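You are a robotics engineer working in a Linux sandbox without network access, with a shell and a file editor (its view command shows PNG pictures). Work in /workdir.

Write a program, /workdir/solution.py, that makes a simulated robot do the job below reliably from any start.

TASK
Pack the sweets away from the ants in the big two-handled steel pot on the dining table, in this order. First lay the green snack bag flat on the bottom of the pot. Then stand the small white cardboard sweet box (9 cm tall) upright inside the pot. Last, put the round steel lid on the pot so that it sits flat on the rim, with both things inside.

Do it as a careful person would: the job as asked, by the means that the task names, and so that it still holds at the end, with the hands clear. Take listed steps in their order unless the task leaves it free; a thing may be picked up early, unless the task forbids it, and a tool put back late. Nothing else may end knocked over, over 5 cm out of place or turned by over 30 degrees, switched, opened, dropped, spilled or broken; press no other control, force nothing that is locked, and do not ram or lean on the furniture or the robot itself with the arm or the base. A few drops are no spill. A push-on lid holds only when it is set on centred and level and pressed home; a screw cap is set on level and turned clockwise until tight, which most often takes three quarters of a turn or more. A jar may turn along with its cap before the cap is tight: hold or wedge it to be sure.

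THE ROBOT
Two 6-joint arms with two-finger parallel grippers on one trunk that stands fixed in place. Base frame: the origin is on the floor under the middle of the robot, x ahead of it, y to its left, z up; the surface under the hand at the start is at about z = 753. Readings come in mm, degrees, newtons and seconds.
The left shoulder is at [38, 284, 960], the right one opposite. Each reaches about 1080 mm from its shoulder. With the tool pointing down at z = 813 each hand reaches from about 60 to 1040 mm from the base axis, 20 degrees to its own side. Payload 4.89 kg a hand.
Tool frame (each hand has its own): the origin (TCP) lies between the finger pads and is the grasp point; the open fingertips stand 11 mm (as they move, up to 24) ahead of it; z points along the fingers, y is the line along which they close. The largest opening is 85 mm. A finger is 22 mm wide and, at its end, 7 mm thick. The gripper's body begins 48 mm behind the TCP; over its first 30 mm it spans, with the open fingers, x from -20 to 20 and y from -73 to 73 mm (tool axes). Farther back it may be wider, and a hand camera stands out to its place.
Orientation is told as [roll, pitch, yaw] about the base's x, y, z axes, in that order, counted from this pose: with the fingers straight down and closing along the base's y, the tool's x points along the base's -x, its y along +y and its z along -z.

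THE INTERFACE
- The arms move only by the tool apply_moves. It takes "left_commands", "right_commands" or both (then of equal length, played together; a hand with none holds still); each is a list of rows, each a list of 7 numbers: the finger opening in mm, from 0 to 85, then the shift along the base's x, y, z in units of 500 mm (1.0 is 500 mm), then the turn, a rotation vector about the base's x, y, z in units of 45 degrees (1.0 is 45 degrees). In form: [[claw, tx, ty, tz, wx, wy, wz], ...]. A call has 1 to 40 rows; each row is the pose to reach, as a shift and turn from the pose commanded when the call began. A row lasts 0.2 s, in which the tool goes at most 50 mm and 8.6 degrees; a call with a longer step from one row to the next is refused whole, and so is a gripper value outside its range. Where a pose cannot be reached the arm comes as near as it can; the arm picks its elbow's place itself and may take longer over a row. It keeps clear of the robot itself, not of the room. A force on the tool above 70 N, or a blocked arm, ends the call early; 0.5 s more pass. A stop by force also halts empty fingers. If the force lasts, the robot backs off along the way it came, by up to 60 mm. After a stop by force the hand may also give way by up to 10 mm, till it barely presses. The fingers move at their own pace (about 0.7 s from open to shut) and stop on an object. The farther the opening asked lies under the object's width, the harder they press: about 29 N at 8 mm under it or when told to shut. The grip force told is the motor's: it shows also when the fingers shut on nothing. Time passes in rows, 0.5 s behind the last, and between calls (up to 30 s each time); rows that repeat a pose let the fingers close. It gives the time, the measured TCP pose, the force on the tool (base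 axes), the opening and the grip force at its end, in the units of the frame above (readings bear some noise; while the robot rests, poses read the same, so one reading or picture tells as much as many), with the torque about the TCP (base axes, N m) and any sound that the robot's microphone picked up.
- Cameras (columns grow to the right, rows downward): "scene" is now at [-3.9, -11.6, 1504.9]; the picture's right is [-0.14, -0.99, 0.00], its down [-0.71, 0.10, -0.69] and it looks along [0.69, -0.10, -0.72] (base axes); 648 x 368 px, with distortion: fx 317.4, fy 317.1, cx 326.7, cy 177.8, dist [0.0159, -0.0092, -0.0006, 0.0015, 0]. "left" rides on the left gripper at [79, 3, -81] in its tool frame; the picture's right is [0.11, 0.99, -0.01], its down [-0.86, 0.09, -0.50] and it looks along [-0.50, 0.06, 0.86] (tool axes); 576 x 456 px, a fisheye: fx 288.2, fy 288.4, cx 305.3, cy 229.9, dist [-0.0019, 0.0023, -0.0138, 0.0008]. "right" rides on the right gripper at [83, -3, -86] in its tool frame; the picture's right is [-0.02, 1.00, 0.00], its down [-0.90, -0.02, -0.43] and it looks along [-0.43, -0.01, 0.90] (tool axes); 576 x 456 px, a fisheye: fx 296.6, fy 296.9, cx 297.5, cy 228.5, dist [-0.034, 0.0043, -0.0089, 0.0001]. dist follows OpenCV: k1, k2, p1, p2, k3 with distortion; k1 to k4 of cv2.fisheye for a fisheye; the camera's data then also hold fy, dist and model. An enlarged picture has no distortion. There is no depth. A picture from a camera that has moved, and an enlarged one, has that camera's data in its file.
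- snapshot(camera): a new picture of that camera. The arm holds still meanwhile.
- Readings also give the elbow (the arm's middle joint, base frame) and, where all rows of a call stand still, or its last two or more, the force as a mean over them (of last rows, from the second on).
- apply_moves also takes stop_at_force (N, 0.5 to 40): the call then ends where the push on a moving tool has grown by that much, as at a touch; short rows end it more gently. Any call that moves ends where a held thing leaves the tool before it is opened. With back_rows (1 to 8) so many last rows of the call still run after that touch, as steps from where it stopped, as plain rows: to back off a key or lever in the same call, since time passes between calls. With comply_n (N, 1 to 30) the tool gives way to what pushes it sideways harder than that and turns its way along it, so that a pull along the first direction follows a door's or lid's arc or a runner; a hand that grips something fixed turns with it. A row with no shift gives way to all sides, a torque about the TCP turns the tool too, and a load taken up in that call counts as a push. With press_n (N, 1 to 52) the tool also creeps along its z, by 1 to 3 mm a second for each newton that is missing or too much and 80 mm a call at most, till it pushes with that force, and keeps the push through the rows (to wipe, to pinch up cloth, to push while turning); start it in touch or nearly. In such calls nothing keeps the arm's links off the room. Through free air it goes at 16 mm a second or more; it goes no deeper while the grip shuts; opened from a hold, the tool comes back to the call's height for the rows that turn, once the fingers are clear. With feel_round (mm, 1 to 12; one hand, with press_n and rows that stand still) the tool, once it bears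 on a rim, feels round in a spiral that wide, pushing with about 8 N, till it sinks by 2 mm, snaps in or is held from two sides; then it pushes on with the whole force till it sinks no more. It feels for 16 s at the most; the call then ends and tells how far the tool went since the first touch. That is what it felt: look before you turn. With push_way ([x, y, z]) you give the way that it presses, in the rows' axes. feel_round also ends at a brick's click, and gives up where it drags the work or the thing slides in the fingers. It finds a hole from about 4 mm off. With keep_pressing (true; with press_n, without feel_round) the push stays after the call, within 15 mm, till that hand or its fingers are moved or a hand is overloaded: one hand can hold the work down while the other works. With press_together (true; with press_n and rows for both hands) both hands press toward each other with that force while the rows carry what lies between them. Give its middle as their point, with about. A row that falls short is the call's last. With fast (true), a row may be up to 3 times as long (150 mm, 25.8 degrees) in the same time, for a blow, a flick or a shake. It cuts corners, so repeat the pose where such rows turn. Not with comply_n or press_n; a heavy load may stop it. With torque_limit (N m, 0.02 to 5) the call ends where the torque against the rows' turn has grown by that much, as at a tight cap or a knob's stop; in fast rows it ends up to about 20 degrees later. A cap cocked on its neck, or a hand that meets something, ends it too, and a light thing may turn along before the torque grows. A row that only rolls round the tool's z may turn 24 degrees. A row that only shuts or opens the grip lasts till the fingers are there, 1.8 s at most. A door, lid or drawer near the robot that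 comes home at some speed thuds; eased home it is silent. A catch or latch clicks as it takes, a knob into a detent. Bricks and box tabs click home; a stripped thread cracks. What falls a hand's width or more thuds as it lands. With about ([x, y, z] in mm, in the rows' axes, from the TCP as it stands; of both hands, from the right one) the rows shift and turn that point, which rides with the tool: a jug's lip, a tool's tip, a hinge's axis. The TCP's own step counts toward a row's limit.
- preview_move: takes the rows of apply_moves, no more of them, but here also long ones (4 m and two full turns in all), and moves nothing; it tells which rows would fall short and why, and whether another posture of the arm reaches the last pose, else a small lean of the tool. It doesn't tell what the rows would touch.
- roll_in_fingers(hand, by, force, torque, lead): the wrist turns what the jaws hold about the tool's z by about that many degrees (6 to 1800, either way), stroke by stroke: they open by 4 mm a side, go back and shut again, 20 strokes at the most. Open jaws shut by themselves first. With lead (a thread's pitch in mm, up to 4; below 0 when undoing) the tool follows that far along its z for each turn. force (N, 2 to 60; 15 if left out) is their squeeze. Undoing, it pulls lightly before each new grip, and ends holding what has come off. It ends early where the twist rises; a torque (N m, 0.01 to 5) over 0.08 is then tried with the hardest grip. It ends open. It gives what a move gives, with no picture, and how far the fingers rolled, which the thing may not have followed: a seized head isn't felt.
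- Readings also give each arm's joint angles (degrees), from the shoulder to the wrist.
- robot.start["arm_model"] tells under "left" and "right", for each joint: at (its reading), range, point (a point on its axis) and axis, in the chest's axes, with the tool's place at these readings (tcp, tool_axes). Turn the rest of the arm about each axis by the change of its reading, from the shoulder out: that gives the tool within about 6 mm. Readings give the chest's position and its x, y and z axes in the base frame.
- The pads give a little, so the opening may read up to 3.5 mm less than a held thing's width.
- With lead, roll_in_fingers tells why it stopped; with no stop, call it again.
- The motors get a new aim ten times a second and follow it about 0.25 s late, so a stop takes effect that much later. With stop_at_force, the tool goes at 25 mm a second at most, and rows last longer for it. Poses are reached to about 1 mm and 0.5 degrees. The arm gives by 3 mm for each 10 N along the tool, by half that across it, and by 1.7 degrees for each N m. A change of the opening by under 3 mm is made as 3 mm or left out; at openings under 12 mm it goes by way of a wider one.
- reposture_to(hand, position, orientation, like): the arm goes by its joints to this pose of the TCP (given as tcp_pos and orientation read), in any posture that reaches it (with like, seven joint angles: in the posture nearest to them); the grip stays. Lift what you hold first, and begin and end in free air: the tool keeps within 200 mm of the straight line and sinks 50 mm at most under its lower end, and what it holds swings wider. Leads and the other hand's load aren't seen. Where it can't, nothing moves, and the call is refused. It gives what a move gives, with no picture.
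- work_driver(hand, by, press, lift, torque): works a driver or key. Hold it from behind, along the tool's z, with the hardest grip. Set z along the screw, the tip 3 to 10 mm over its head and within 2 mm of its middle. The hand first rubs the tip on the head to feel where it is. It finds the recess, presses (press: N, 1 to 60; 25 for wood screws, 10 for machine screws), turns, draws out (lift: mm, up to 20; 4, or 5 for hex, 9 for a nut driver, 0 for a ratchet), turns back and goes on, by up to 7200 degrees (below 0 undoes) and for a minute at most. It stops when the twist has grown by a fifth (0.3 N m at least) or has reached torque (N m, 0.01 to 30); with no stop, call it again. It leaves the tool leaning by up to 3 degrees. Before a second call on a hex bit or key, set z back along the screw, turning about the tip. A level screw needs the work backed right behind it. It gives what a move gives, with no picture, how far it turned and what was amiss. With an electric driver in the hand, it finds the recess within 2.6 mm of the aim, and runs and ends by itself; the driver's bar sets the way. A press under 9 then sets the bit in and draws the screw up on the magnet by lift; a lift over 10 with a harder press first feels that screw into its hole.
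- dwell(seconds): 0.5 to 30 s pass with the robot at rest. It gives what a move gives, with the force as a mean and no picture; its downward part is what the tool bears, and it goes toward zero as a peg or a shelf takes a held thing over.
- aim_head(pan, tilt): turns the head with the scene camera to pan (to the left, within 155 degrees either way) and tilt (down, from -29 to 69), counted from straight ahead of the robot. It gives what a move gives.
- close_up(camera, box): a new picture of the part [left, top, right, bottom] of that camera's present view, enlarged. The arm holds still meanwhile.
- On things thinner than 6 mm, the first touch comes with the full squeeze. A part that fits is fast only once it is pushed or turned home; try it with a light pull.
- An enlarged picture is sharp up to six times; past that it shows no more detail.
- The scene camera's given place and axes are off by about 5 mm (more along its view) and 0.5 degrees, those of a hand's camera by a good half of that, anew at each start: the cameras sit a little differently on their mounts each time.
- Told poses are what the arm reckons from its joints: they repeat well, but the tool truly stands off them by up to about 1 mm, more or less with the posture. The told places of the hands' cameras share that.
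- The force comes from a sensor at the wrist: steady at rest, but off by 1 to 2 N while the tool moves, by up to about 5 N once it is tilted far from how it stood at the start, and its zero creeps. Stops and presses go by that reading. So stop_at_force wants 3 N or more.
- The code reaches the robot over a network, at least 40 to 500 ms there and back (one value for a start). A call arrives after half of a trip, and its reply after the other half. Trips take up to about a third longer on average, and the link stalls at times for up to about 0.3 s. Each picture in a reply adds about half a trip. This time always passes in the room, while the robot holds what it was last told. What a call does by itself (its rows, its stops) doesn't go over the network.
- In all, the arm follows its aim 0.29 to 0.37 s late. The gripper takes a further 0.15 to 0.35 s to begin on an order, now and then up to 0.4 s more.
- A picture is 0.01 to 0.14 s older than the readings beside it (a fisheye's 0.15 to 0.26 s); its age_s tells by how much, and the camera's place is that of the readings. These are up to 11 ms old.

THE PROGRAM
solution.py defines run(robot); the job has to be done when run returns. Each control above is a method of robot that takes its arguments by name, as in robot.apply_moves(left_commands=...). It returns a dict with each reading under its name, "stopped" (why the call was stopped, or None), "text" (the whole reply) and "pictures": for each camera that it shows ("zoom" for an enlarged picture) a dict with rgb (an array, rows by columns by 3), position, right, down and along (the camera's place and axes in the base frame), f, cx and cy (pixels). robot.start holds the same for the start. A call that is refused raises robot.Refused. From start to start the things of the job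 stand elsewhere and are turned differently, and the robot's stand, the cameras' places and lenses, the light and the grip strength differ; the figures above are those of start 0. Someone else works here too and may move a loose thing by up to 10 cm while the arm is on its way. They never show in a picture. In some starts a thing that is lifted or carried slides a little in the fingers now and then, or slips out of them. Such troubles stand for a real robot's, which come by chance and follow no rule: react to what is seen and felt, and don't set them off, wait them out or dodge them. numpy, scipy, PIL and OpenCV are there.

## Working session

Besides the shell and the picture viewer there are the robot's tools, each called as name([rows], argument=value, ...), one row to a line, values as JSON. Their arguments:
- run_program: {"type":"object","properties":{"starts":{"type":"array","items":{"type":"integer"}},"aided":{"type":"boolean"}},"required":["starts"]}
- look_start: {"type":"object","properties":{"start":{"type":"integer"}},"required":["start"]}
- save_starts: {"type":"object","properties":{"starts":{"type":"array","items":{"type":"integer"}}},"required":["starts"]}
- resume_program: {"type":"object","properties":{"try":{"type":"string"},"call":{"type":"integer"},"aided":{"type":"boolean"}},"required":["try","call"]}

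Start 0 reads:
t: 0.0
left_tcp_pos: [577.6, 199.6, 1147.3]
left_orientation: [0.0, 0.0, 0.1]
left_ft_force: [0.0, 0.0, 0.0]
left_moment: [0.0, 0.0, 0.0]
left_width: 85.1
left_finger_force: 0.0
left_joint angles: [9.3, 7.4, 0.0, 81.5, 88.9, 90.0, 9.3]
left_elbow: [113.0, 404.0, 1382.1]
right_tcp_pos: [547.8, -258.9, 1088.7]
right_orientation: [0.0, 0.0, 0.0]
right_ft_force: [0.0, 0.0, 0.0]
right_moment: [0.0, 0.0, 0.0]
right_width: 85.1
right_finger_force: 0.0
right_joint angles: [3.2, 1.0, 0.0, 96.9, 97.9, 90.0, 3.2]
right_elbow: [66.9, -413.0, 1385.1]
chest position: [0.1, 0.1, 960.0]
chest axes: [[1.0, 0.0, 0.0], [0.0, 1.0, 0.0], [0.0, 0.0, 1.0]]
head pan, tilt: [-8.0, 46.1]
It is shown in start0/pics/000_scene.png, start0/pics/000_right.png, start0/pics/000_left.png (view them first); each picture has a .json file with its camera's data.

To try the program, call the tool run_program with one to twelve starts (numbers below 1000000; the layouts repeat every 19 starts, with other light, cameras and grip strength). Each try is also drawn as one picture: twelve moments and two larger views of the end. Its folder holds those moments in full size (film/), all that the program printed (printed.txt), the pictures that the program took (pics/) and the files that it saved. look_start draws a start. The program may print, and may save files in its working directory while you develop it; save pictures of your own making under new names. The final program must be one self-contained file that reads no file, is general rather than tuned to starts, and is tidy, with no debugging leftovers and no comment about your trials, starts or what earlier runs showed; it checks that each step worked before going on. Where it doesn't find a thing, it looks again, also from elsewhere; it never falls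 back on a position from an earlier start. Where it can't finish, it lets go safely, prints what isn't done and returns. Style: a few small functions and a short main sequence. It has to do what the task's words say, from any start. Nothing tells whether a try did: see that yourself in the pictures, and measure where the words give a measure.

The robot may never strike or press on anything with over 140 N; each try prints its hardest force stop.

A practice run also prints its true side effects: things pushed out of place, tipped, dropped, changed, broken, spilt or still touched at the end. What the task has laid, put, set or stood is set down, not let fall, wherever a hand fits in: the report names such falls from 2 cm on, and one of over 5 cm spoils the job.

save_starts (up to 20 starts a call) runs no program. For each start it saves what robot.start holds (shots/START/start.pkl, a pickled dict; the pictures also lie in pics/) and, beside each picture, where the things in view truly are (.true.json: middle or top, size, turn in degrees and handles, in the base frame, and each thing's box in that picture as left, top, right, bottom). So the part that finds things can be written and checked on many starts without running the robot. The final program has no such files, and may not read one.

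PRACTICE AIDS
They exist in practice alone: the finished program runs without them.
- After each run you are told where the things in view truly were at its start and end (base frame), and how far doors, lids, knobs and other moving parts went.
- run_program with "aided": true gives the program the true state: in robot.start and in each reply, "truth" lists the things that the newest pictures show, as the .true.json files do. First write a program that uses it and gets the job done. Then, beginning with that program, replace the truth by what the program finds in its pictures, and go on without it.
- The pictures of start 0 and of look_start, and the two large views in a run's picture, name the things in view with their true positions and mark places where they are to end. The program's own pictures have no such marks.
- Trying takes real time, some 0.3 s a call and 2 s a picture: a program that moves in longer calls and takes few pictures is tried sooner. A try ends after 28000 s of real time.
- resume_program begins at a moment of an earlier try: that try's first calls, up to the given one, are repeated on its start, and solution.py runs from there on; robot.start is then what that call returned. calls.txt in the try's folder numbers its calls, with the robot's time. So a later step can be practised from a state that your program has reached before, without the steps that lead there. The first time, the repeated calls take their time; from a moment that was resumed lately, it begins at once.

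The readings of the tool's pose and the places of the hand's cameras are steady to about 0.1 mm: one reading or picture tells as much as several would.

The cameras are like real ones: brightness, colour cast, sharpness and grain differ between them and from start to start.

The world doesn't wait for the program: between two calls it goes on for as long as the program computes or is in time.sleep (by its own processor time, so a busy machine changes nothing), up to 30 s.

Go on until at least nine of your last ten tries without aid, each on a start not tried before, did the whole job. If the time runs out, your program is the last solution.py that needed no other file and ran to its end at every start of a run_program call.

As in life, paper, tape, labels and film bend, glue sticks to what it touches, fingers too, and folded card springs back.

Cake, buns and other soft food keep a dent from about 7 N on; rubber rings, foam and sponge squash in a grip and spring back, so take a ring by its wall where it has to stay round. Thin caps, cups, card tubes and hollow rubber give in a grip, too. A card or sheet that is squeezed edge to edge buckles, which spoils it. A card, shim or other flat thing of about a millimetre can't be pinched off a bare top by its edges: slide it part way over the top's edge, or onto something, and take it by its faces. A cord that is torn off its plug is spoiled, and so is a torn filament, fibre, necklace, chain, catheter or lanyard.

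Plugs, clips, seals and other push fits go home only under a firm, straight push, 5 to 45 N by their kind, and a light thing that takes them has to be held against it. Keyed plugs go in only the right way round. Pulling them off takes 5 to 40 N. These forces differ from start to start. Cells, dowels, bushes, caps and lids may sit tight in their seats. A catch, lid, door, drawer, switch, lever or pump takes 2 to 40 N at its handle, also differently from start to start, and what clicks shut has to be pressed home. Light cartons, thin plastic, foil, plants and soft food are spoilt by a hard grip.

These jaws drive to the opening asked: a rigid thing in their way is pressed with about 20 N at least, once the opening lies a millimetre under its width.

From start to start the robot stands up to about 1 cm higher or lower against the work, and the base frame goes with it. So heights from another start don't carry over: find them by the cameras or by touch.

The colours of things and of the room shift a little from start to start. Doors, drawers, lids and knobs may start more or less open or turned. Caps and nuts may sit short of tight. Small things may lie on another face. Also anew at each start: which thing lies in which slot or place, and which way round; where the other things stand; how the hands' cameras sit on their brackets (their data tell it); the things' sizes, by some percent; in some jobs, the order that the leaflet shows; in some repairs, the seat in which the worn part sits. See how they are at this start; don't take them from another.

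```bash
cd /workdir && ls -laR . | head -50 && cat start0/pics/*.json; nproc; python3 -c "import cv2, scipy, numpy; print(cv2.__version__, scipy.__version__, numpy.__version__)"
```

```text
.:
total 16
drwxr-xr-x  4 agent agent 4096 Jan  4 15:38 .
drwxr-xr-x 22 root  root  4096 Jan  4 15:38 ..
drwxr-xr-x  2 agent agent 4096 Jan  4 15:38 pics
drwxr-xr-x  3 agent agent 4096 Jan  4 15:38 start0

./pics:
total 8
drwxr-xr-x 2 agent agent 4096 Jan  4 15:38 .
drwxr-xr-x 4 agent agent 4096 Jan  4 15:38 ..

./start0:
total 12
drwxr-xr-x 3 agent agent 4096 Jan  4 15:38 .
drwxr-xr-x 4 agent agent 4096 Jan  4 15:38 ..
drwxr-xr-x 2 agent agent 4096 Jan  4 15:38 pics

./start0/pics:
total 1124
drwxr-xr-x 2 agent agent   4096 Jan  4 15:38 .
drwxr-xr-x 3 agent agent   4096 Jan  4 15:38 ..
-rw-r--r-- 1 agent agent    273 Jan  1  1970 000_left.json
-rw-r--r-- 1 agent agent 371068 Jan  1  1970 000_left.png
-rw-r--r-- 1 agent agent    272 Jan  1  1970 000_right.json
-rw-r--r-- 1 agent agent 349399 Jan  1  1970 000_right.png
-rw-r--r-- 1 agent agent    275 Jan  1  1970 000_scene.json
-rw-r--r-- 1 agent agent 401590 Jan  1  1970 000_scene.png
{"position": [500.1, 203.6, 1229.2], "right": [-0.1086, 0.9941, 0.0122], "down": [0.8594, 0.0876, 0.5038], "along": [0.4997, 0.0652, -0.8637], "f": 288.2, "cx": 305.3, "cy": 229.9, "fy": 288.4, "dist": [-0.0019, 0.0023, -0.0138, 0.0008], "model": "fisheye", "age_s": 0.213}{"position": [465.0, -262.1, 1173.9], "right": [0.0231, 0.9997, 0.0011], "down": [0.9006, -0.0212, 0.4341], "along": [0.434, -0.009, -0.9009], "f": 296.6, "cx": 297.5, "cy": 228.5, "fy": 296.9, "dist": [-0.034, 0.0043, -0.0089, 0.0001], "model": "fisheye", "age_s": 0.216}{"position": [-3.9, -11.6, 1504.9], "right": [-0.1396, -0.9902, 0.0], "down": [-0.7134, 0.1006, -0.6935], "along": [0.6867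, -0.0968, -0.7204], "f": 317.4, "cx": 326.7, "cy": 177.8, "fy": 317.1, "dist": [0.0159, -0.0092, -0.0006, 0.0015, 0], "model": "radial", "age_s": 0.046}2
4.12.0 1.16.1 2.3.5
```

View /workdir/start0/pics/000_scene.png

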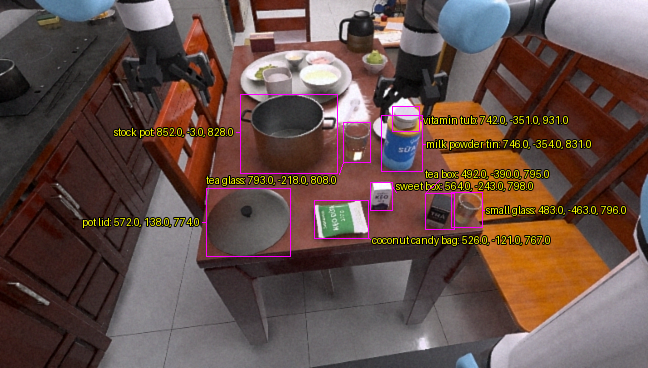

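View /workdir/start0/pics/000_right.png

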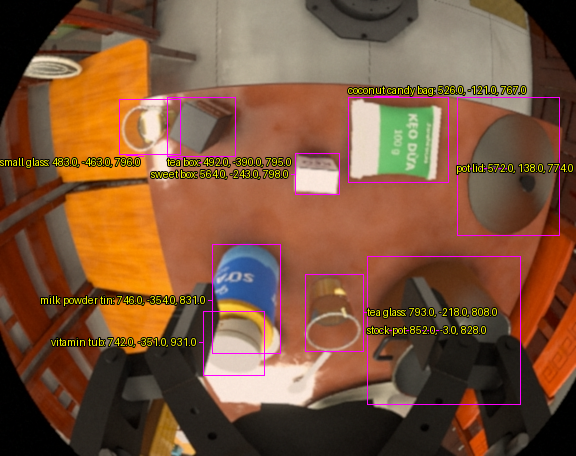

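View /workdir/start0/pics/000_left.png

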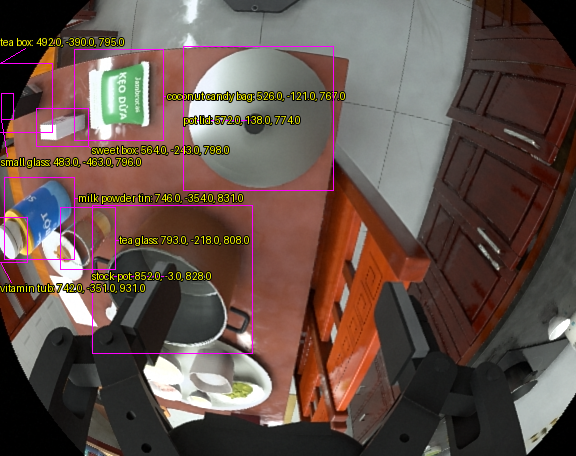

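save_starts(starts=[0,1,2,3,4,5,6,7,8,9,10,11,12,13,14,15,16,17,18])

```text
shots/0: start.pkl, pics/000_scene.true.json, pics/000_right.true.json, pics/000_left.true.json
shots/1: start.pkl, pics/000_scene.true.json, pics/000_right.true.json, pics/000_left.true.json
shots/2: start.pkl, pics/000_scene.true.json, pics/000_right.true.json, pics/000_left.true.json
shots/3: start.pkl, pics/000_scene.true.json, pics/000_right.true.json, pics/000_left.true.json
shots/4: start.pkl, pics/000_scene.true.json, pics/000_right.true.json, pics/000_left.true.json
shots/5: start.pkl, pics/000_scene.true.json, pics/000_right.true.json, pics/000_left.true.json
shots/6: start.pkl, pics/000_scene.true.json, pics/000_right.true.json, pics/000_left.true.json
shots/7: start.pkl, pics/000_scene.true.json, pics/000_right.true.json, pics/000_left.true.json
shots/8: start.pkl, pics/000_scene.true.json, pics/000_right.true.json, pics/000_left.true.json
shots/9: start.pkl, pics/000_scene.true.json, pics/000_right.true.json, pics/000_left.true.json
shots/10: start.pkl, pics/000_scene.true.json, pics/000_right.true.json, pics/000_left.true.json
shots/11: start.pkl, pics/000_scene.true.json, pics/000_right.true.json, pics/000_left.true.json
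shots/12: start.pkl, pics/000_scene.true.json, pics/000_right.true.json, pics/000_left.true.json
shots/13: start.pkl, pics/000_scene.true.json, pics/000_right.true.json, pics/000_left.true.json
shots/14: start.pkl, pics/000_scene.true.json, pics/000_right.true.json, pics/000_left.true.json
shots/15: start.pkl, pics/000_scene.true.json, pics/000_right.true.json, pics/000_left.true.json
shots/16: start.pkl, pics/000_scene.true.json, pics/000_right.true.json, pics/000_left.true.json
shots/17: start.pkl, pics/000_scene.true.json, pics/000_right.true.json, pics/000_left.true.json
shots/18: start.pkl, pics/000_scene.true.json, pics/000_right.true.json, pics/000_left.true.json
```

```bash
cd /workdir && ls shots/0 shots/0/pics && cat shots/0/pics/000_scene.true.json && python3 -c "
import pickle
d=pickle.load(open('shots/0/start.pkl','rb'))
for k,v in d.items():
    if k=='pictures':
        for c,p in v.items(): print(c,{a:(b if a!='rgb' else b.shape) for a,b in p.items()})
    else: print(repr(k),v)
"
```

```text
shots/0:
pics
start.pkl

shots/0/pics:
000_left.json
000_left.png
000_left.true.json
000_right.json
000_right.png
000_right.true.json
000_scene.json
000_scene.png
000_scene.true.json
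{"time_s": 0.0, "things": [{"name": "coconut candy bag", "centre": [526.0, -121.0, 767.0], "corners": [[471.0, -53.0, 769.0], [471.0, -189.0, 770.0], [580.0, -189.0, 770.0], [580.0, -54.0, 769.0]], "top_z": 781.0, "box": [314, 200, 368, 238]}, {"name": "sweet box", "centre": [564.0, -243.0, 798.0], "size": [50.0, 30.0, 90.0], "yaw": -96.0, "tilt": 0, "foot_top_z": [753.0, 843.0], "box": [370, 182, 392, 210]}, {"name": "pot lid", "centre": [572.0, 138.0, 774.0], "size": [238.0, 238.0, 43.0], "yaw": 72.0, "tilt": 0, "foot_top_z": [753.0, 796.0], "handles": [[572.0, 138.0, 790.0]], "box": [206, 188, 290, 256]}, {"name": "stock pot", "centre": [852.0, -3.0, 828.0], "size": [317.0, 230.0, 150.0], "yaw": 73.0, "tilt": 0, "foot_top_z": [753.0, 903.0], "handles": [[808.0, -147.0, 888.0], [896.0, 140.0, 888.0]], "box": [240, 94, 337, 173]}, {"name": "vitamin tub", "centre": [742.0, -351.0, 931.0], "size": [72.0, 72.0, 43.0], "yaw": 133.0, "tilt": 0, "foot_top_z": [910.0, 953.0], "box": [392, 106, 419, 131]}, {"name": "tea box", "centre": [492.0, -390.0, 795.0], "size": [50.0, 50.0, 85.0], "yaw": 57.0, "tilt": 0, "foot_top_z": [753.0, 838.0], "box": [425, 193, 454, 229]}, {"name": "milk powder tin", "centre": [746.0, -354.0, 831.0], "size": [105.0, 105.0, 157.0], "yaw": 132.0, "tilt": 0, "foot_top_z": [753.0, 910.0], "box": [381, 115, 422, 171]}, {"name": "small glass", "centre": [483.0, -463.0, 796.0], "size": [60.0, 57.0, 85.0], "yaw": 76.0, "tilt": 0, "foot_top_z": [753.0, 838.0], "box": [451, 192, 482, 227]}, {"name": "tea glass", "centre": [793.0, -218.0, 808.0], "size": [84.0, 80.0, 110.0], "yaw": 101.0, "tilt": 0, "foot_top_z": [753.0, 863.0], "box": [343, 122, 370, 162]}]}'stopped' None
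'text' t: 0.0
left_tcp_pos: [577.6, 199.6, 1147.3]
left_orientation: [0.0, 0.0, 0.1]
left_ft_force: [0.0, 0.0, 0.0]
left_moment: [0.0, 0.0, 0.0]
left_width: 85.1
left_finger_force: 0.0
left_joint angles: [9.3, 7.4, 0.0, 81.5, 88.9, 90.0, 9.3]
left_elbow: [113.0, 404.0, 1382.1]
right_tcp_pos: [547.8, -258.9, 1088.7]
right_orientation: [0.0, 0.0, 0.0]
right_ft_force: [0.0, 0.0, 0.0]
right_moment: [0.0, 0.0, 0.0]
right_width: 85.1
right_finger_force: 0.0
right_joint angles: [3.2, 1.0, 0.0, 96.9, 97.9, 90.0, 3.2]
right_elbow: [66.9, -413.0, 1385.1]
chest position: [0.1, 0.1, 960.0]
chest axes: [[1.0, 0.0, 0.0], [0.0, 1.0, 0.0], [0.0, 0.0, 1.0]]
head pan, tilt: [-8.0, 46.1]
't' 0.0
'left_tcp_pos' [577.6, 199.6, 1147.3]
'left_orientation' [0.0, 0.0, 0.1]
'left_ft_force' [0.0, 0.0, 0.0]
'left_moment' [0.0, 0.0, 0.0]
'left_width' 85.1
'left_finger_force' 0.0
'left_joint angles' [9.3, 7.4, 0.0, 81.5, 88.9, 90.0, 9.3]
'left_elbow' [113.0, 404.0, 1382.1]
'right_tcp_pos' [547.8, -258.9, 1088.7]
'right_orientation' [0.0, 0.0, 0.0]
'right_ft_force' [0.0, 0.0, 0.0]
'right_moment' [0.0, 0.0, 0.0]
'right_width' 85.1
'right_finger_force' 0.0
'right_joint angles' [3.2, 1.0, 0.0, 96.9, 97.9, 90.0, 3.2]
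'right_elbow' [66.9, -413.0, 1385.1]
'chest position' [0.1, 0.1, 960.0]
'chest axes' [[1.0, 0.0, 0.0], [0.0, 1.0, 0.0], [0.0, 0.0, 1.0]]
'head pan, tilt' [-8.0, 46.1]
scene {'position': array([  -3.9,  -11.6, 1504.9]), 'right': array([-0.1396, -0.9902,  0.    ]), 'down': array([-0.7134,  0.1006, -0.6935]), 'along': array([ 0.6867, -0.0968, -0.7204]), 'f': 317.4, 'cx': 326.7, 'cy': 177.8, 'fy': 317.1, 'dist': array([ 0.0159, -0.0092, -0.0006,  0.0015,  0.    ]), 'model': 'radial', 'age_s': 0.046, 'rgb': (368, 648, 3)}
right {'position': array([ 465. , -262.1, 1173.9]), 'right': array([0.0231, 0.9997, 0.0011]), 'down': array([ 0.9006, -0.0212,  0.4341]), 'along': array([ 0.434 , -0.009 , -0.9009]), 'f': 296.6, 'cx': 297.5, 'cy': 228.5, 'fy': 296.9, 'dist': array([-0.034 ,  0.0043, -0.0089,  0.0001]), 'model': 'fisheye', 'age_s': 0.216, 'rgb': (456, 576, 3)}
left {'position': array([ 500.1,  203.6, 1229.2]), 'right': array([-0.1086,  0.9941,  0.0122]), 'down': array([0.8594, 0.0876, 0.5038]), 'along': array([ 0.4997,  0.0652, -0.8637]), 'f': 288.2, 'cx': 305.3, 'cy': 229.9, 'fy': 288.4, 'dist': array([-0.0019,  0.0023, -0.0138,  0.0008]), 'model': 'fisheye', 'age_s': 0.213, 'rgb': (456, 576, 3)}
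'arm_model' {'left': {'at': [9.27, 7.35, 0.0, 81.5, 88.86, 90.01, 9.34], 'range': [[-170.0, 170.0], [-95.0, 112.0], [0.0, 0.0], [2.0, 164.0], [-66.0, 273.0], [-170.0, 170.0], [-175.0, 175.0]], 'point': [[60.0, 420.0, 0.0], [37.8, 283.8, 0.0], [37.8, 283.8, 0.0], [112.6, 404.3, 421.5], [499.4, 341.2, 429.3], [478.9, 215.8, 429.3], [577.6, 199.7, 329.3]], 'axis': [[0.0, 0.0, -1.0], [0.1612, 0.9869, 0.0], [0.0, 0.0, 0.0], [0.1612, 0.9869, 0.0], [-0.1612, -0.9869, 0.0], [0.9869, -0.1612, 0.0002], [-0.0002, -0.0001, 1.0]], 'slides': [False, False, False, False, False, False, False], 'tcp': [577.6, 199.7, 187.3], 'tool_axes': [[-1.0, -0.0012, -0.0002], [-0.0012, 1.0, 0.0001], [0.0002, 0.0001, -1.0]]}, 'right': {'at': [3.16, 1.04, 0.0, 96.9, 97.94, 90.01, 3.19], 'range': [[-170.0, 170.0], [-95.0, 112.0], [0.0, 0.0], [2.0, 164.0], [-66.0, 273.0], [-170.0, 170.0], [-175.0, 175.0]], 'point': [[60.0, -420.0, 0.0], [52.4, -282.2, 0.0], [52.4, -282.2, 0.0], [67.3, -412.6, 424.9], [455.0, -391.2, 370.8], [448.0, -264.4, 370.8], [547.8, -258.9, 270.8]], 'axis': [[0.0, 0.0, 1.0], [-0.0551, 0.9985, 0.0], [0.0, 0.0, 0.0], [-0.0551, 0.9985, 0.0], [0.0551, -0.9985, 0.0], [-0.9985, -0.0551, 0.0001], [-0.0001, -0.0001, -1.0]], 'slides': [False, False, False, False, False, False, False], 'tcp': [547.8, -258.9, 128.7], 'tool_axes': [[-1.0, 0.0007, 0.0001], [0.0007, 1.0, -0.0001], [-0.0001, -0.0001, -1.0]]}}
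```

```bash
cd /workdir && mkdir -p dev && cat > dev/summ.py <<'E'
import pickle,json,sys,numpy as np
from PIL import Image
ims=[]
for s in range(19):
    d=pickle.load(open(f'shots/{s}/start.pkl','rb'))
    T={}
    for c in ['left','right','scene']:
        for t in json.load(open(f'shots/{s}/pics/000_{c}.true.json'))['things']: T[t['name']]=t
    print('==',s,d['left_tcp_pos'],d['left_orientation'],d['right_tcp_pos'],d['right_orientation'],d['head pan, tilt'],d['pictures']['scene']['position'])
    for n,t in sorted(T.items()):
        print('   ',{k:v for k,v in t.items() if k!='box'}.values())
    ims.append(d['pictures']['scene']['rgb'])
ims.append(ims[0]*0)
for k in range(4):
    a=ims[k*6:k*6+6]
    while len(a)<6:a.append(ims[0]*0)
    Image.fromarray(np.vstack([np.hstack(a[i:i+2]) for i in (0,2,4)])).save(f'dev/m{k}.png')
E
python3 dev/summ.py | sed 's/dict_values//; s/\.0//g'
```

```text
== 0 [577.6, 199.6, 1147.3] [0, 0, 0.1] [547.8, -258.9, 1088.7] [0, 0, 0] [-8, 46.1] [  -3.9  -11.6 1504.9]
    (['coconut candy bag', [526, -121, 767], [[471, -53, 769], [471, -189, 770], [580, -189, 770], [580, -54, 769]], 781])
    (['milk powder tin', [746, -354, 831], [105, 105, 157], 132, 0, [753, 910]])
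    (['pot lid', [572, 138, 774], [238, 238, 43], 72, 0, [753, 796], [[572, 138, 790]]])
    (['small glass', [483, -463, 796], [60, 57, 85], 76, 0, [753, 838]])
    (['stock pot', [852, -3, 828], [317, 230, 150], 73, 0, [753, 903], [[808, -147, 888], [896, 140, 888]]])
    (['sweet box', [564, -243, 798], [50, 30, 90], -96, 0, [753, 843]])
    (['tea box', [492, -390, 795], [50, 50, 85], 57, 0, [753, 838]])
    (['tea glass', [793, -218, 808], [84, 80, 110], 101, 0, [753, 863]])
    (['vitamin tub', [742, -351, 931], [72, 72, 43], 133, 0, [910, 953]])
== 1 [541.7, 306.3, 1078] [0, 0, 0] [521.2, -206.5, 1160.9] [0, 0, 0] [-6.2, 47.3] [  -4.7   -8.9 1503.3]
    (['coconut candy bag', [521, -56, 770], [[460, 6, 773], [473, -129, 773], [582, -118, 773], [569, 17, 772]], 784])
    (['milk powder tin', [673, -250, 835], [103, 103, 158], 105, 0, [756, 914]])
    (['pot lid', [558, 191, 778], [238, 238, 43], 83, 0, [756, 799], [[558, 191, 793]]])
    (['small glass', [565, -402, 799], [60, 57, 85], 53, 0, [756, 841]])
    (['stock pot', [827, 100, 831], [317, 230, 150], 105, 0, [756, 906], [[865, -45, 891], [788, 245, 891]]])
    (['sweet box', [508, -229, 798], [47, 28, 84], 106, 0, [756, 841]])
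    (['tea box', [507, -334, 796], [47, 47, 80], 103, 0, [756, 836]])
    (['tea glass', [760, -123, 811], [84, 80, 110], 82, 0, [756, 866]])
    (['vitamin tub', [672, -245, 933], [73, 73, 38], 105, 0, [914, 952]])
== 2 [603.5, 280.3, 1066.9] [0, 0.1, 0] [521, -206.4, 1126.9] [0, 0, 0] [3.9, 49.2] [  -6.1    5.5 1500.6]
    (['coconut candy bag', [518, -111, 760], [[458, -47, 763], [468, -183, 763], [577, -174, 763], [567, -39, 763]], 774])
    (['milk powder tin', [738, -362, 824], [107, 107, 156], 48, 0, [746, 902]])
    (['pot lid', [542, 142, 768], [238, 238, 43], 111, 0, [746, 789], [[542, 142, 783]]])
    (['small glass', [502, -455, 789], [60, 57, 85], 81, 0, [746, 832]])
    (['stock pot', [826, 51, 821], [317, 230, 150], 108, 0, [746, 896], [[872, -92, 881], [781, 194, 881]]])
    (['sweet box', [598, -200, 791], [50, 30, 90], 27, 0, [746, 836]])
    (['tea box', [497, -385, 789], [50, 50, 85], 78, 0, [746, 831]])
    (['tea glass', [726, -195, 801], [84, 80, 110], 108, 0, [746, 857]])
    (['vitamin tub', [741, -358, 922], [73, 73, 40], 49, 0, [902, 942]])
== 3 [654.9, 419.8, 1112.6] [0, 0, 0] [539.5, -149.8, 1103.4] [0, 0, -0.1] [13.8, 48.1] [  -6.7   19.4 1501.5]
    (['coconut candy bag', [479, -9, 770], [[417, 53, 773], [433, -82, 773], [541, -70, 773], [526, 65, 772]], 784])
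    (['milk powder tin', [642, -182, 833], [103, 103, 153], 144, 0, [756, 910]])
    (['pot lid', [507, 264, 778], [238, 238, 43], 95, 0, [756, 799], [[507, 264, 793]]])
    (['small glass', [477, -353, 799], [60, 57, 85], 83, 0, [756, 841]])
    (['stock pot', [781, 158, 831], [317, 230, 150], 99, 0, [756, 906], [[804, 10, 891], [757, 306, 891]]])
    (['sweet box', [458, -116, 799], [47, 28, 85], 163, 0, [756, 841]])
    (['tea box', [471, -284, 796], [47, 47, 80], 112, 0, [756, 836]])
    (['tea glass', [739, -69, 811], [84, 80, 110], 82, 0, [756, 866]])
    (['vitamin tub', [638, -179, 928], [69, 69, 37], 145, 0, [910, 947]])
== 4 [534.4, 327.8, 1051.3] [0, 0, 0] [543.5, -137.4, 1059.9] [0, 0, 0] [-8.9, 37.6] [   2.3  -13.8 1517.8]
    (['coconut candy bag', [577, -40, 757], [[514, 21, 759], [531, -114, 760], [639, -100, 760], [623, 34, 759]], 771])
    (['milk powder tin', [722, -260, 820], [105, 105, 155], 85, 0, [743, 898]])
    (['pot lid', [587, 220, 765], [238, 238, 43], 94, 0, [743, 786], [[587, 220, 780]]])
    (['small glass', [578, -384, 786], [60, 57, 85], 84, 0, [743, 828]])
    (['stock pot', [871, 129, 818], [317, 230, 150], 104, 0, [743, 893], [[907, -17, 878], [834, 274, 878]]])
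    (['sweet box', [564, -182, 785], [46, 28, 84], 115, 0, [743, 827]])
    (['tea box', [570, -316, 783], [46, 46, 79], 104, 0, [743, 822]])
    (['tea glass', [873, -109, 798], [84, 80, 110], 108, 0, [743, 853]])
    (['vitamin tub', [722, -255, 918], [77, 77, 39], 85, 0, [898, 937]])
== 5 [541.8, 144.4, 1161.5] [0, 0, 0] [465.5, -312.3, 1163.9] [0, 0, 0] [-21.9, 44.5] [  -7.9  -31.4 1507.2]
    (['coconut candy bag', [566, -221, 767], [[518, -148, 769], [505, -283, 770], [614, -293, 770], [626, -158, 769]], 781])
    (['pot lid', [634, 24, 775], [238, 238, 43], 87, 0, [753, 796], [[634, 24, 790]]])
    (['stock pot', [889, -115, 828], [317, 230, 150], 94, 0, [753, 903], [[901, -265, 888], [877, 34, 888]]])
    (['sweet box', [581, -338, 796], [48, 29, 86], -152, 0, [753, 839]])
    (['tea box', [499, -487, 794], [48, 48, 81], 76, 0, [753, 834]])
    (['vitamin tub', [747, -453, 933], [75, 75, 43], 46, 0, [911, 954]])
== 6 [674.3, 324, 1074.4] [0, 0.1, -0.2] [523.6, -199.3, 1148.2] [-0.1, 0.1, 0] [1.5, 36.6] [   3.9    2.3 1519.2]
    (['coconut candy bag', [592, -93, 765], [[535, -27, 768], [540, -162, 768], [649, -159, 768], [644, -23, 768]], 779])
    (['milk powder tin', [724, -326, 828], [101, 101, 153], 88, 0, [751, 904]])
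    (['pot lid', [644, 152, 773], [238, 238, 43], 108, 0, [751, 794], [[644, 152, 788]]])
    (['small glass', [562, -436, 794], [60, 57, 85], 78, 0, [751, 837]])
    (['stock pot', [901, 41, 826], [317, 230, 150], 74, 0, [751, 901], [[860, -103, 886], [943, 185, 886]]])
    (['sweet box', [602, -301, 796], [50, 30, 89], 155, 0, [751, 841]])
    (['tea box', [556, -370, 794], [50, 50, 84], 94, 0, [751, 836]])
    (['vitamin tub', [725, -321, 924], [73, 73, 39], 88, 0, [904, 943]])
== 7 [530.7, 181.6, 1160.2] [-0.1, 0.1, 0.1] [515.6, -220, 1108.4] [0, 0, -0.1] [3.7, 53.4] [ -10.3    4.9 1494.7]
    (['coconut candy bag', [484, -205, 770], [[426, -140, 773], [432, -275, 773], [541, -271, 773], [535, -135, 772]], 784])
    (['milk powder tin', [598, -429, 836], [105, 105, 159], 138, 0, [756, 915]])
    (['pot lid', [531, 46, 778], [238, 238, 43], 79, 0, [756, 799], [[531, 46, 793]]])
    (['stock pot', [806, -58, 831], [317, 230, 150], 98, 0, [756, 906], [[826, -207, 891], [786, 91, 891]]])
    (['sweet box', [460, -343, 800], [49, 29, 88], -74, 0, [756, 844]])
    (['tea box', [450, -483, 798], [49, 49, 83], 94, 0, [756, 839]])
    (['tea glass', [761, -313, 811], [84, 80, 110], 125, 0, [756, 866]])
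    (['vitamin tub', [594, -426, 936], [75, 75, 42], 138, 0, [915, 957]])
== 8 [536.1, 160.3, 1145.6] [0, 0, -0.1] [526.8, -191.5, 1154.8] [0, 0, 0] [-1.9, 56.8] [ -13.9   -2.4 1490.4]
    (['coconut candy bag', [550, -181, 757], [[491, -116, 759], [500, -252, 760], [608, -245, 760], [600, -110, 759]], 771])
    (['milk powder tin', [728, -419, 825], [103, 103, 165], 138, 0, [743, 908]])
    (['pot lid', [580, 76, 764], [238, 238, 43], 78, 0, [743, 786], [[580, 76, 780]]])
    (['stock pot', [864, -37, 818], [317, 230, 150], 110, 0, [743, 893], [[916, -178, 878], [813, 104, 878]]])
    (['sweet box', [522, -331, 787], [49, 29, 87], -94, 0, [743, 830]])
    (['vitamin tub', [724, -416, 926], [69, 69, 37], 138, 0, [908, 945]])
== 9 [500.4, 251.5, 1169.8] [0, 0.1, 0] [526.2, -192.1, 1114.6] [0, 0, 0] [14.5, 52.1] [ -11.2   19.3 1496.6]
    (['coconut candy bag', [576, -86, 773], [[515, -24, 776], [529, -159, 776], [638, -148, 776], [624, -13, 776]], 787])
    (['milk powder tin', [733, -310, 841], [100, 100, 164], 53, 0, [759, 923]])
    (['pot lid', [593, 168, 781], [238, 238, 43], 114, 0, [759, 802], [[593, 168, 796]]])
    (['small glass', [571, -430, 802], [60, 57, 85], 82, 0, [759, 845]])
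    (['stock pot', [898, 76, 835], [317, 230, 150], 89, 0, [759, 910], [[894, -74, 894], [901, 226, 894]]])
    (['sweet box', [561, -249, 802], [47, 28, 85], -110, 0, [759, 844]])
    (['tea box', [563, -351, 800], [47, 47, 80], 120, 0, [759, 840]])
    (['vitamin tub', [736, -306, 943], [78, 78, 40], 53, 0, [923, 964]])
== 10 [532.5, 283.6, 1095.9] [0, 0, 0] [621.2, -206.7, 1080.9] [0, 0, 0] [15.8, 47.8] [  -7.7   22.1 1502.5]
    (['coconut candy bag', [573, -169, 755], [[510, -109, 758], [528, -244, 758], [636, -229, 758], [618, -95, 757]], 769])
    (['milk powder tin', [820, -379, 819], [103, 103, 155], 137, 0, [741, 896]])
    (['pot lid', [605, 99, 763], [238, 238, 43], 107, 0, [741, 784], [[605, 99, 778]]])
    (['small glass', [595, -513, 784], [60, 57, 85], 94, 0, [741, 826]])
    (['stock pot', [875, 8, 816], [317, 230, 150], 103, 0, [741, 891], [[908, -138, 876], [843, 155, 876]]])
    (['sweet box', [686, -242, 783], [47, 28, 85], -155, 0, [741, 826]])
    (['tea box', [569, -447, 781], [47, 47, 80], 106, 0, [741, 821]])
    (['tea glass', [796, -231, 796], [84, 80, 110], 138, 0, [741, 851]])
    (['vitamin tub', [817, -376, 916], [73, 73, 40], 137, 0, [896, 936]])
== 11 [550.7, 104.8, 1128.8] [0, 0, 0] [517, -330.3, 1087.7] [0, 0, 0] [0.6, 44.7] [-2000e+00  8000e-01  1.5069e+03]
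    (['coconut candy bag', [484, -240, 770], [[435, -168, 772], [423, -303, 773], [532, -312, 773], [544, -177, 772]], 784])
    (['milk powder tin', [651, -503, 834], [106, 106, 156], 40, 0, [756, 912]])
    (['pot lid', [552, 6, 777], [238, 238, 43], 90, 0, [756, 799], [[552, 6, 793]]])
    (['small glass', [413, -577, 798], [60, 57, 85], 72, 0, [756, 841]])
    (['stock pot', [813, -151, 831], [317, 230, 150], 94, 0, [756, 906], [[823, -300, 891], [803, -1, 891]]])
    (['sweet box', [519, -443, 801], [50, 30, 89], 101, 0, [756, 845]])
    (['tea box', [415, -511, 798], [50, 50, 84], 87, 0, [756, 840]])
    (['tea glass', [752, -364, 811], [84, 80, 110], 68, 0, [756, 866]])
    (['vitamin tub', [654, -499, 932], [80, 80, 42], 41, 0, [912, 953]])
== 12 [580.5, 283.6, 1052.3] [0, 0, 0] [513.6, -224.7, 1143.7] [-0.1, 0.1, 0] [-0.9, 42.8] [-4000e-01 -1.4000e+00  1.5097e+03]
    (['coconut candy bag', [502, -109, 757], [[441, -47, 759], [456, -182, 760], [564, -170, 760], [549, -35, 759]], 771])
    (['milk powder tin', [656, -338, 821], [103, 103, 156], 72, 0, [743, 899]])
    (['pot lid', [526, 144, 764], [238, 238, 43], 96, 0, [743, 786], [[526, 144, 780]]])
    (['small glass', [542, -442, 785], [60, 57, 85], 33, 0, [743, 828]])
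    (['stock pot', [800, 57, 818], [317, 230, 150], 77, 0, [743, 893], [[767, -89, 878], [834, 203, 878]]])
    (['sweet box', [528, -318, 785], [46, 28, 83], 65, 0, [743, 826]])
    (['tea box', [488, -388, 782], [46, 46, 79], 98, 0, [743, 822]])
    (['tea glass', [773, -178, 798], [84, 80, 110], 98, 0, [743, 853]])
    (['vitamin tub', [658, -333, 919], [76, 76, 41], 73, 0, [899, 940]])
== 13 [528.7, 184.7, 1119.2] [0, 0, -0.3] [517.7, -215.3, 1146.1] [0, 0, 0] [-24.6, 60.3] [ -24.2  -28.3 1486. ]
    (['coconut candy bag', [497, -225, 755], [[440, -160, 757], [445, -295, 758], [554, -291, 758], [549, -155, 757]], 769])
    (['milk powder tin', [685, -404, 820], [103, 103, 158], 99, 0, [741, 899]])
    (['pot lid', [557, 28, 762], [238, 238, 43], 105, 0, [741, 784], [[557, 28, 778]]])
    (['stock pot', [809, -72, 816], [317, 230, 150], 84, 0, [741, 891], [[793, -221, 876], [825, 77, 876]]])
    (['sweet box', [453, -391, 785], [49, 29, 88], 154, 0, [741, 829]])
    (['vitamin tub', [684, -400, 919], [80, 80, 41], 99, 0, [899, 940]])
== 14 [594.5, 341.8, 1089.6] [-0.1, 0, 0] [588.5, -130.7, 1060.6] [-0.1, 0, 0] [16.6, 40.4] [  -2.3   25.  1513.3]
    (['coconut candy bag', [493, -21, 765], [[432, 41, 768], [445, -94, 768], [554, -83, 768], [540, 52, 767]], 779])
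    (['milk powder tin', [648, -245, 831], [101, 101, 160], 92, 0, [751, 911]])
    (['omelette plate', [900, -208, 765], [167, 159, 28], 96, 0, [751, 779]])
    (['pot lid', [511, 235, 773], [238, 238, 43], 101, 0, [751, 794], [[511, 235, 788]]])
    (['small glass', [517, -361, 794], [60, 57, 85], 63, 0, [751, 836]])
    (['stock pot', [815, 142, 826], [317, 230, 150], 95, 0, [751, 901], [[828, -8, 886], [801, 291, 886]]])
    (['sweet box', [548, -168, 796], [49, 30, 89], -97, 0, [751, 840]])
    (['tea box', [483, -298, 793], [49, 49, 84], 118, 0, [751, 835]])
    (['tea glass', [787, -92, 806], [84, 80, 110], 55, 0, [751, 861]])
    (['vitamin tub', [648, -241, 931], [70, 70, 41], 92, 0, [911, 952]])
== 15 [510.6, 230.8, 1148] [0, 0, 0] [539, -154.9, 1105.6] [0, 0, 0] [3.5, 50.3] [  -7.2    4.8 1499. ]
    (['coconut candy bag', [554, -130, 759], [[493, -68, 761], [506, -203, 762], [615, -193, 762], [602, -58, 761]], 773])
    (['milk powder tin', [708, -350, 824], [105, 105, 158], 62, 0, [745, 903]])
    (['pot lid', [592, 121, 767], [238, 238, 43], 86, 0, [745, 788], [[592, 121, 782]]])
    (['stock pot', [850, 25, 820], [317, 230, 150], 100, 0, [745, 895], [[876, -123, 880], [823, 173, 880]]])
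    (['sweet box', [569, -303, 789], [49, 29, 88], -141, 0, [745, 833]])
    (['tea box', [542, -405, 787], [49, 49, 83], 109, 0, [745, 828]])
    (['tea glass', [825, -220, 800], [84, 80, 110], 90, 0, [745, 855]])
    (['vitamin tub', [710, -345, 922], [71, 71, 39], 62, 0, [903, 941]])
== 16 [601.6, 391.3, 1060.2] [0, 0, 0] [547.4, -121, 1053] [0, 0, 0.1] [-15.7, 48.4] [  -8.2  -21.9 1501.6]
    (['coconut candy bag', [513, -62, 755], [[452, 0, 758], [466, -135, 758], [574, -124, 758], [561, 11, 758]], 769])
    (['milk powder tin', [687, -283, 818], [99, 99, 152], 102, 0, [741, 894]])
    (['pot lid', [543, 189, 763], [238, 238, 43], 81, 0, [741, 784], [[543, 189, 778]]])
    (['small glass', [531, -408, 784], [60, 57, 85], 120, 0, [741, 827]])
    (['stock pot', [826, 90, 817], [317, 230, 150], 79, 0, [741, 892], [[798, -58, 876], [854, 237, 876]]])
    (['sweet box', [579, -302, 786], [49, 30, 89], 106, 0, [741, 830]])
    (['tea box', [502, -336, 783], [49, 49, 84], 118, 0, [741, 825]])
    (['tea glass', [732, -139, 797], [84, 80, 110], 107, 0, [741, 852]])
    (['vitamin tub', [686, -278, 913], [80, 80, 38], 102, 0, [894, 931]])
== 17 [550, 110.8, 1113.2] [0.1, 0, 0.1] [640.1, -328.7, 1128.9] [0, 0, 0] [7.8, 43.9] [  -2.1   11.5 1508.2]
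    (['coconut candy bag', [476, -202, 766], [[422, -134, 769], [422, -270, 769], [531, -270, 769], [531, -134, 768]], 780])
    (['milk powder tin', [642, -447, 829], [99, 99, 154], 89, 0, [752, 906]])
    (['omelette plate', [863, -429, 766], [182, 173, 27], 90, 0, [752, 780]])
    (['pot lid', [545, 57, 774], [238, 238, 43], 96, 0, [752, 795], [[545, 57, 789]]])
    (['small glass', [466, -543, 795], [60, 57, 85], 69, 0, [752, 837]])
    (['stock pot', [802, -86, 827], [317, 230, 150], 102, 0, [752, 902], [[834, -233, 887], [771, 61, 887]]])
    (['sweet box', [821, -282, 795], [48, 28, 86], -131, 0, [752, 838]])
    (['tea box', [441, -466, 793], [48, 48, 81], 63, 0, [752, 833]])
    (['tea glass', [688, -323, 807], [84, 80, 110], 39, 0, [752, 862]])
    (['vitamin tub', [643, -442, 925], [70, 70, 37], 89, 0, [906, 943]])
== 18 [546.3, 343.4, 1142.6] [0, -0.1, 0] [644.5, -195.3, 1067.9] [0, 0, 0] [27.1, 43.1] [  -9.9   38.8 1509.3]
    (['coconut candy bag', [616, 7, 769], [[555, 68, 771], [570, -67, 772], [678, -55, 772], [663, 80, 771]], 783])
    (['milk powder tin', [810, -223, 836], [103, 103, 163], 137, 0, [755, 918]])
    (['pot lid', [648, 254, 776], [238, 238, 43], 85, 0, [755, 798], [[648, 254, 792]]])
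    (['small glass', [613, -338, 798], [60, 57, 85], 83, 0, [755, 840]])
    (['stock pot', [910, 166, 830], [317, 230, 150], 101, 0, [755, 905], [[940, 19, 890], [881, 313, 890]]])
    (['sweet box', [672, -122, 797], [47, 28, 85], 56, 0, [755, 840]])
    (['tea box', [608, -261, 795], [47, 47, 80], 158, 0, [755, 835]])
    (['tea glass', [873, -55, 810], [84, 80, 110], 105, 0, [755, 865]])
    (['vitamin tub', [806, -220, 938], [71, 71, 41], 137, 0, [918, 959]])
```

View /workdir/dev/m0.png

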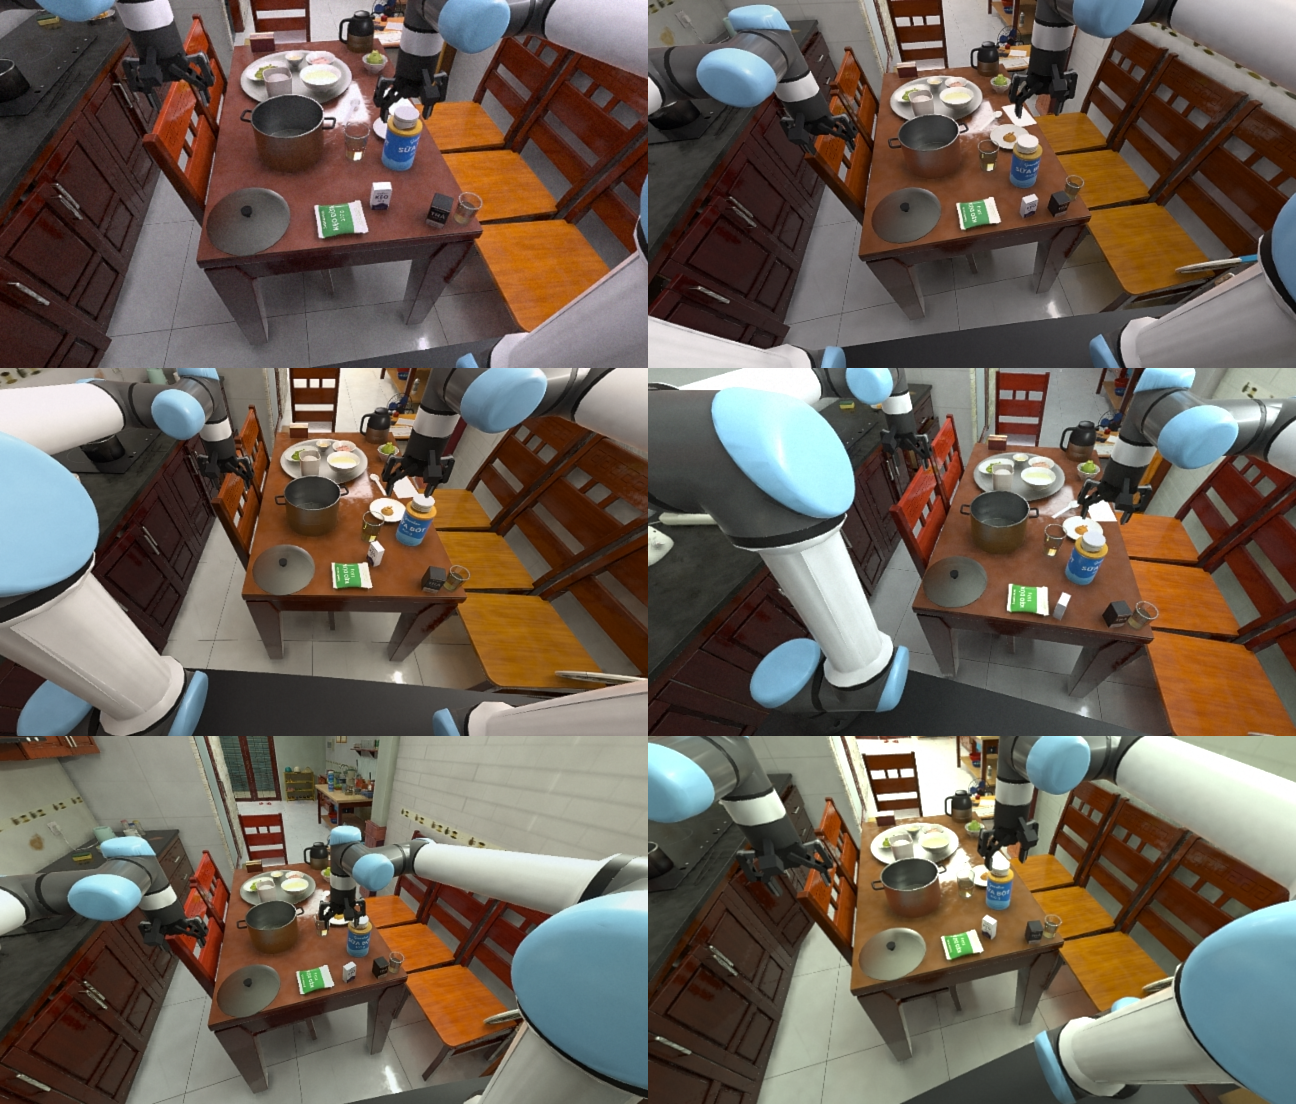

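```bash
cd /workdir && cat > solution.py <<'E'
import numpy as np, pickle
from scipy.spatial.transform import Rotation as Rot
def run(robot):
    s=robot.start
    print(s.get('truth'))
    for box in ([300,185,400,245],[230,85,350,180],[200,180,300,260]):
        r=robot.close_up(camera='scene',box=box)
        print(r['text']); print({k:(v if k!='rgb' else v.shape) for k,v in r['pictures']['zoom'].items()})
    def mv(d,w,n,g=85):
        rows=[[g,*(np.array(d)*(i+1)/n/500),*(np.array(w)*(i+1)/n/45)] for i in range(n)]
        r=robot.apply_moves(right_commands=[[float(x) for x in q] for q in rows]); print(r['text'], list(r.keys()), list(r['pictures'].keys())); return r
    mv([-60,138,-170],[0,0,0],8)
    r=robot.snapshot(camera='right'); print(r['text'])
    r=robot.close_up(camera='right',box=[150,20,450,260])
    print({k:(v if k!='rgb' else v.shape) for k,v in r['pictures']['zoom'].items()})
    mv([-90,0,-20],[0,-45,0],8)
    r=robot.snapshot(camera='right')
    r=robot.snapshot(camera='scene')
    mv([0,0,-70],[0,-10,0],8)
    r=robot.snapshot(camera='right')
    r=robot.close_up(camera='right',box=[150,100,450,340])
    r=robot.snapshot(camera='scene')
    r=robot.close_up(camera='scene',box=[250,180,480,360])
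E
```

```text
(no output)
```

run_program(starts=[0], aided=true)

```text
start 0: the program ran to its end; ended at 10 s after 14 calls; force stops 0; side effects: none; picture: runs/002_start0/film.png
truly, at the start (base frame, mm): coconut candy bag middle [526.0, -121.0, 767.0]; sweet box middle [564.0, -243.0, 798.0], turned -96.0 degrees; pot lid middle [572.0, 138.0, 774.0], turned 72.0 degrees; stock pot middle [852.0, -3.0, 828.0], turned 73.0 degrees; vitamin tub middle [742.0, -351.0, 931.0], turned 133.0 degrees; tea box middle [492.0, -390.0, 795.0], turned 57.0 degrees; milk powder tin middle [746.0, -354.0, 831.0], turned 132.0 degrees; small glass middle [483.0, -463.0, 796.0], turned 76.0 degrees; tea glass middle [793.0, -218.0, 808.0], turned 101.0 degrees
truly, at the end (base frame, mm): coconut candy bag middle [526.0, -121.0, 767.0]; sweet box middle [564.0, -243.0, 798.0], turned -96.0 degrees; pot lid middle [572.0, 138.0, 774.0], turned 72.0 degrees; stock pot middle [852.0, -3.0, 828.0], turned 73.0 degrees; tea box middle [492.0, -390.0, 795.0], turned 57.0 degrees; small glass middle [483.0, -463.0, 796.0], turned 76.0 degrees; tea glass middle [793.0, -218.0, 808.0], turned 101.0 degrees; milk powder tin middle [746.0, -354.0, 831.0], turned 132.0 degrees; vitamin tub middle [742.0, -351.0, 931.0], turned 133.0 degrees
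along': array([ 0.4337, -0.0091, -0.901 ]), 'f': 398.4, 'cx': 281.4, 'cy': 465.3, 'age_s': 0.218, 'rgb': (576, 576, 3)}
t: 5.8
left_tcp_pos: [577.6, 199.7, 1147.3]
left_orientation: [0.0, 0.0, 0.1]
left_ft_force: [-0.4, 0.1, 0.3]
left_moment: [-0.01, -0.06, 0.0]
left_width: 85.1
left_finger_force: 0.0
left_joint angles: [9.3, 7.4, 0.0, 81.5, 88.9, 90.0, 9.3]
left_elbow: [113.1, 403.9, 1381.0]
right_tcp_pos: [397.6, -120.8, 899.2]
right_orientation: [0.3, -44.9, -0.1]
right_ft_force: [1.0, 1.1, -0.5]
right_moment: [-0.07, 0.04, -0.13]
right_width: 85.1
right_finger_force: 0.1
right_joint angles: [37.7, 12.9, 0.0, 146.1, 197.4, 115.4, 28.7]
right_elbow: [131.0, -355.8, 1374.1]
right joints allow a turn about the tool's z of: [140.0, -200.0]
chest position: [0.1, 0.1, 960.0]
chest axes: [[1.0, 0.0, 0.0], [0.0, 1.0, 0.0], [0.0, 0.0, 1.0]]
head pan, tilt: [-8.0, 46.1] ['stopped', 'text', 't', 'left_tcp_pos', 'left_orientation', 'left_ft_force', 'left_moment', 'left_width', 'left_finger_force', 'left_joint angles', 'left_elbow', 'right_tcp_pos', 'right_orientation', 'right_ft_force', 'right_moment', 'right_width', 'right_finger_force', 'right_joint angles', 'right_elbow', "right joints allow a turn about the tool's z of", 'chest position', 'chest axes', 'head pan, tilt', 'truth', 'pictures'] []
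t: 8.8
left_tcp_pos: [577.7, 199.7, 1147.3]
left_orientation: [0.0, 0.0, 0.1]
left_ft_force: [-0.3, -0.2, 0.1]
left_moment: [0.03, -0.03, 0.0]
left_width: 85.1
left_finger_force: 0.1
left_joint angles: [9.3, 7.4, 0.0, 81.5, 88.9, 90.0, 9.3]
left_elbow: [113.1, 404.0, 1381.7]
right_tcp_pos: [397.8, -120.7, 829.1]
right_orientation: [0.1, -55.0, 0.0]
right_ft_force: [0.3, 1.7, -0.3]
right_moment: [-0.12, -0.02, -0.22]
right_width: 85.1
right_finger_force: 0.2
right_joint angles: [41.0, 40.3, 0.0, 145.8, 233.3, 122.4, 26.5]
right_elbow: [263.1, -233.8, 1284.1]
right joints allow a turn about the tool's z of: [140.0, -200.0]
chest position: [0.1, 0.1, 960.0]
chest axes: [[1.0, 0.0, 0.0], [0.0, 1.0, 0.0], [0.0, 0.0, 1.0]]
head pan, tilt: [-8.0, 46.1] ['stopped', 'text', 't', 'left_tcp_pos', 'left_orientation', 'left_ft_force', 'left_moment', 'left_width', 'left_finger_force', 'left_joint angles', 'left_elbow', 'right_tcp_pos', 'right_orientation', 'right_ft_force', 'right_moment', 'right_width', 'right_finger_force', 'right_joint angles', 'right_elbow', "right joints allow a turn about the tool's z of", 'chest position', 'chest axes', 'head pan, tilt', 'truth', 'pictures'] []
```

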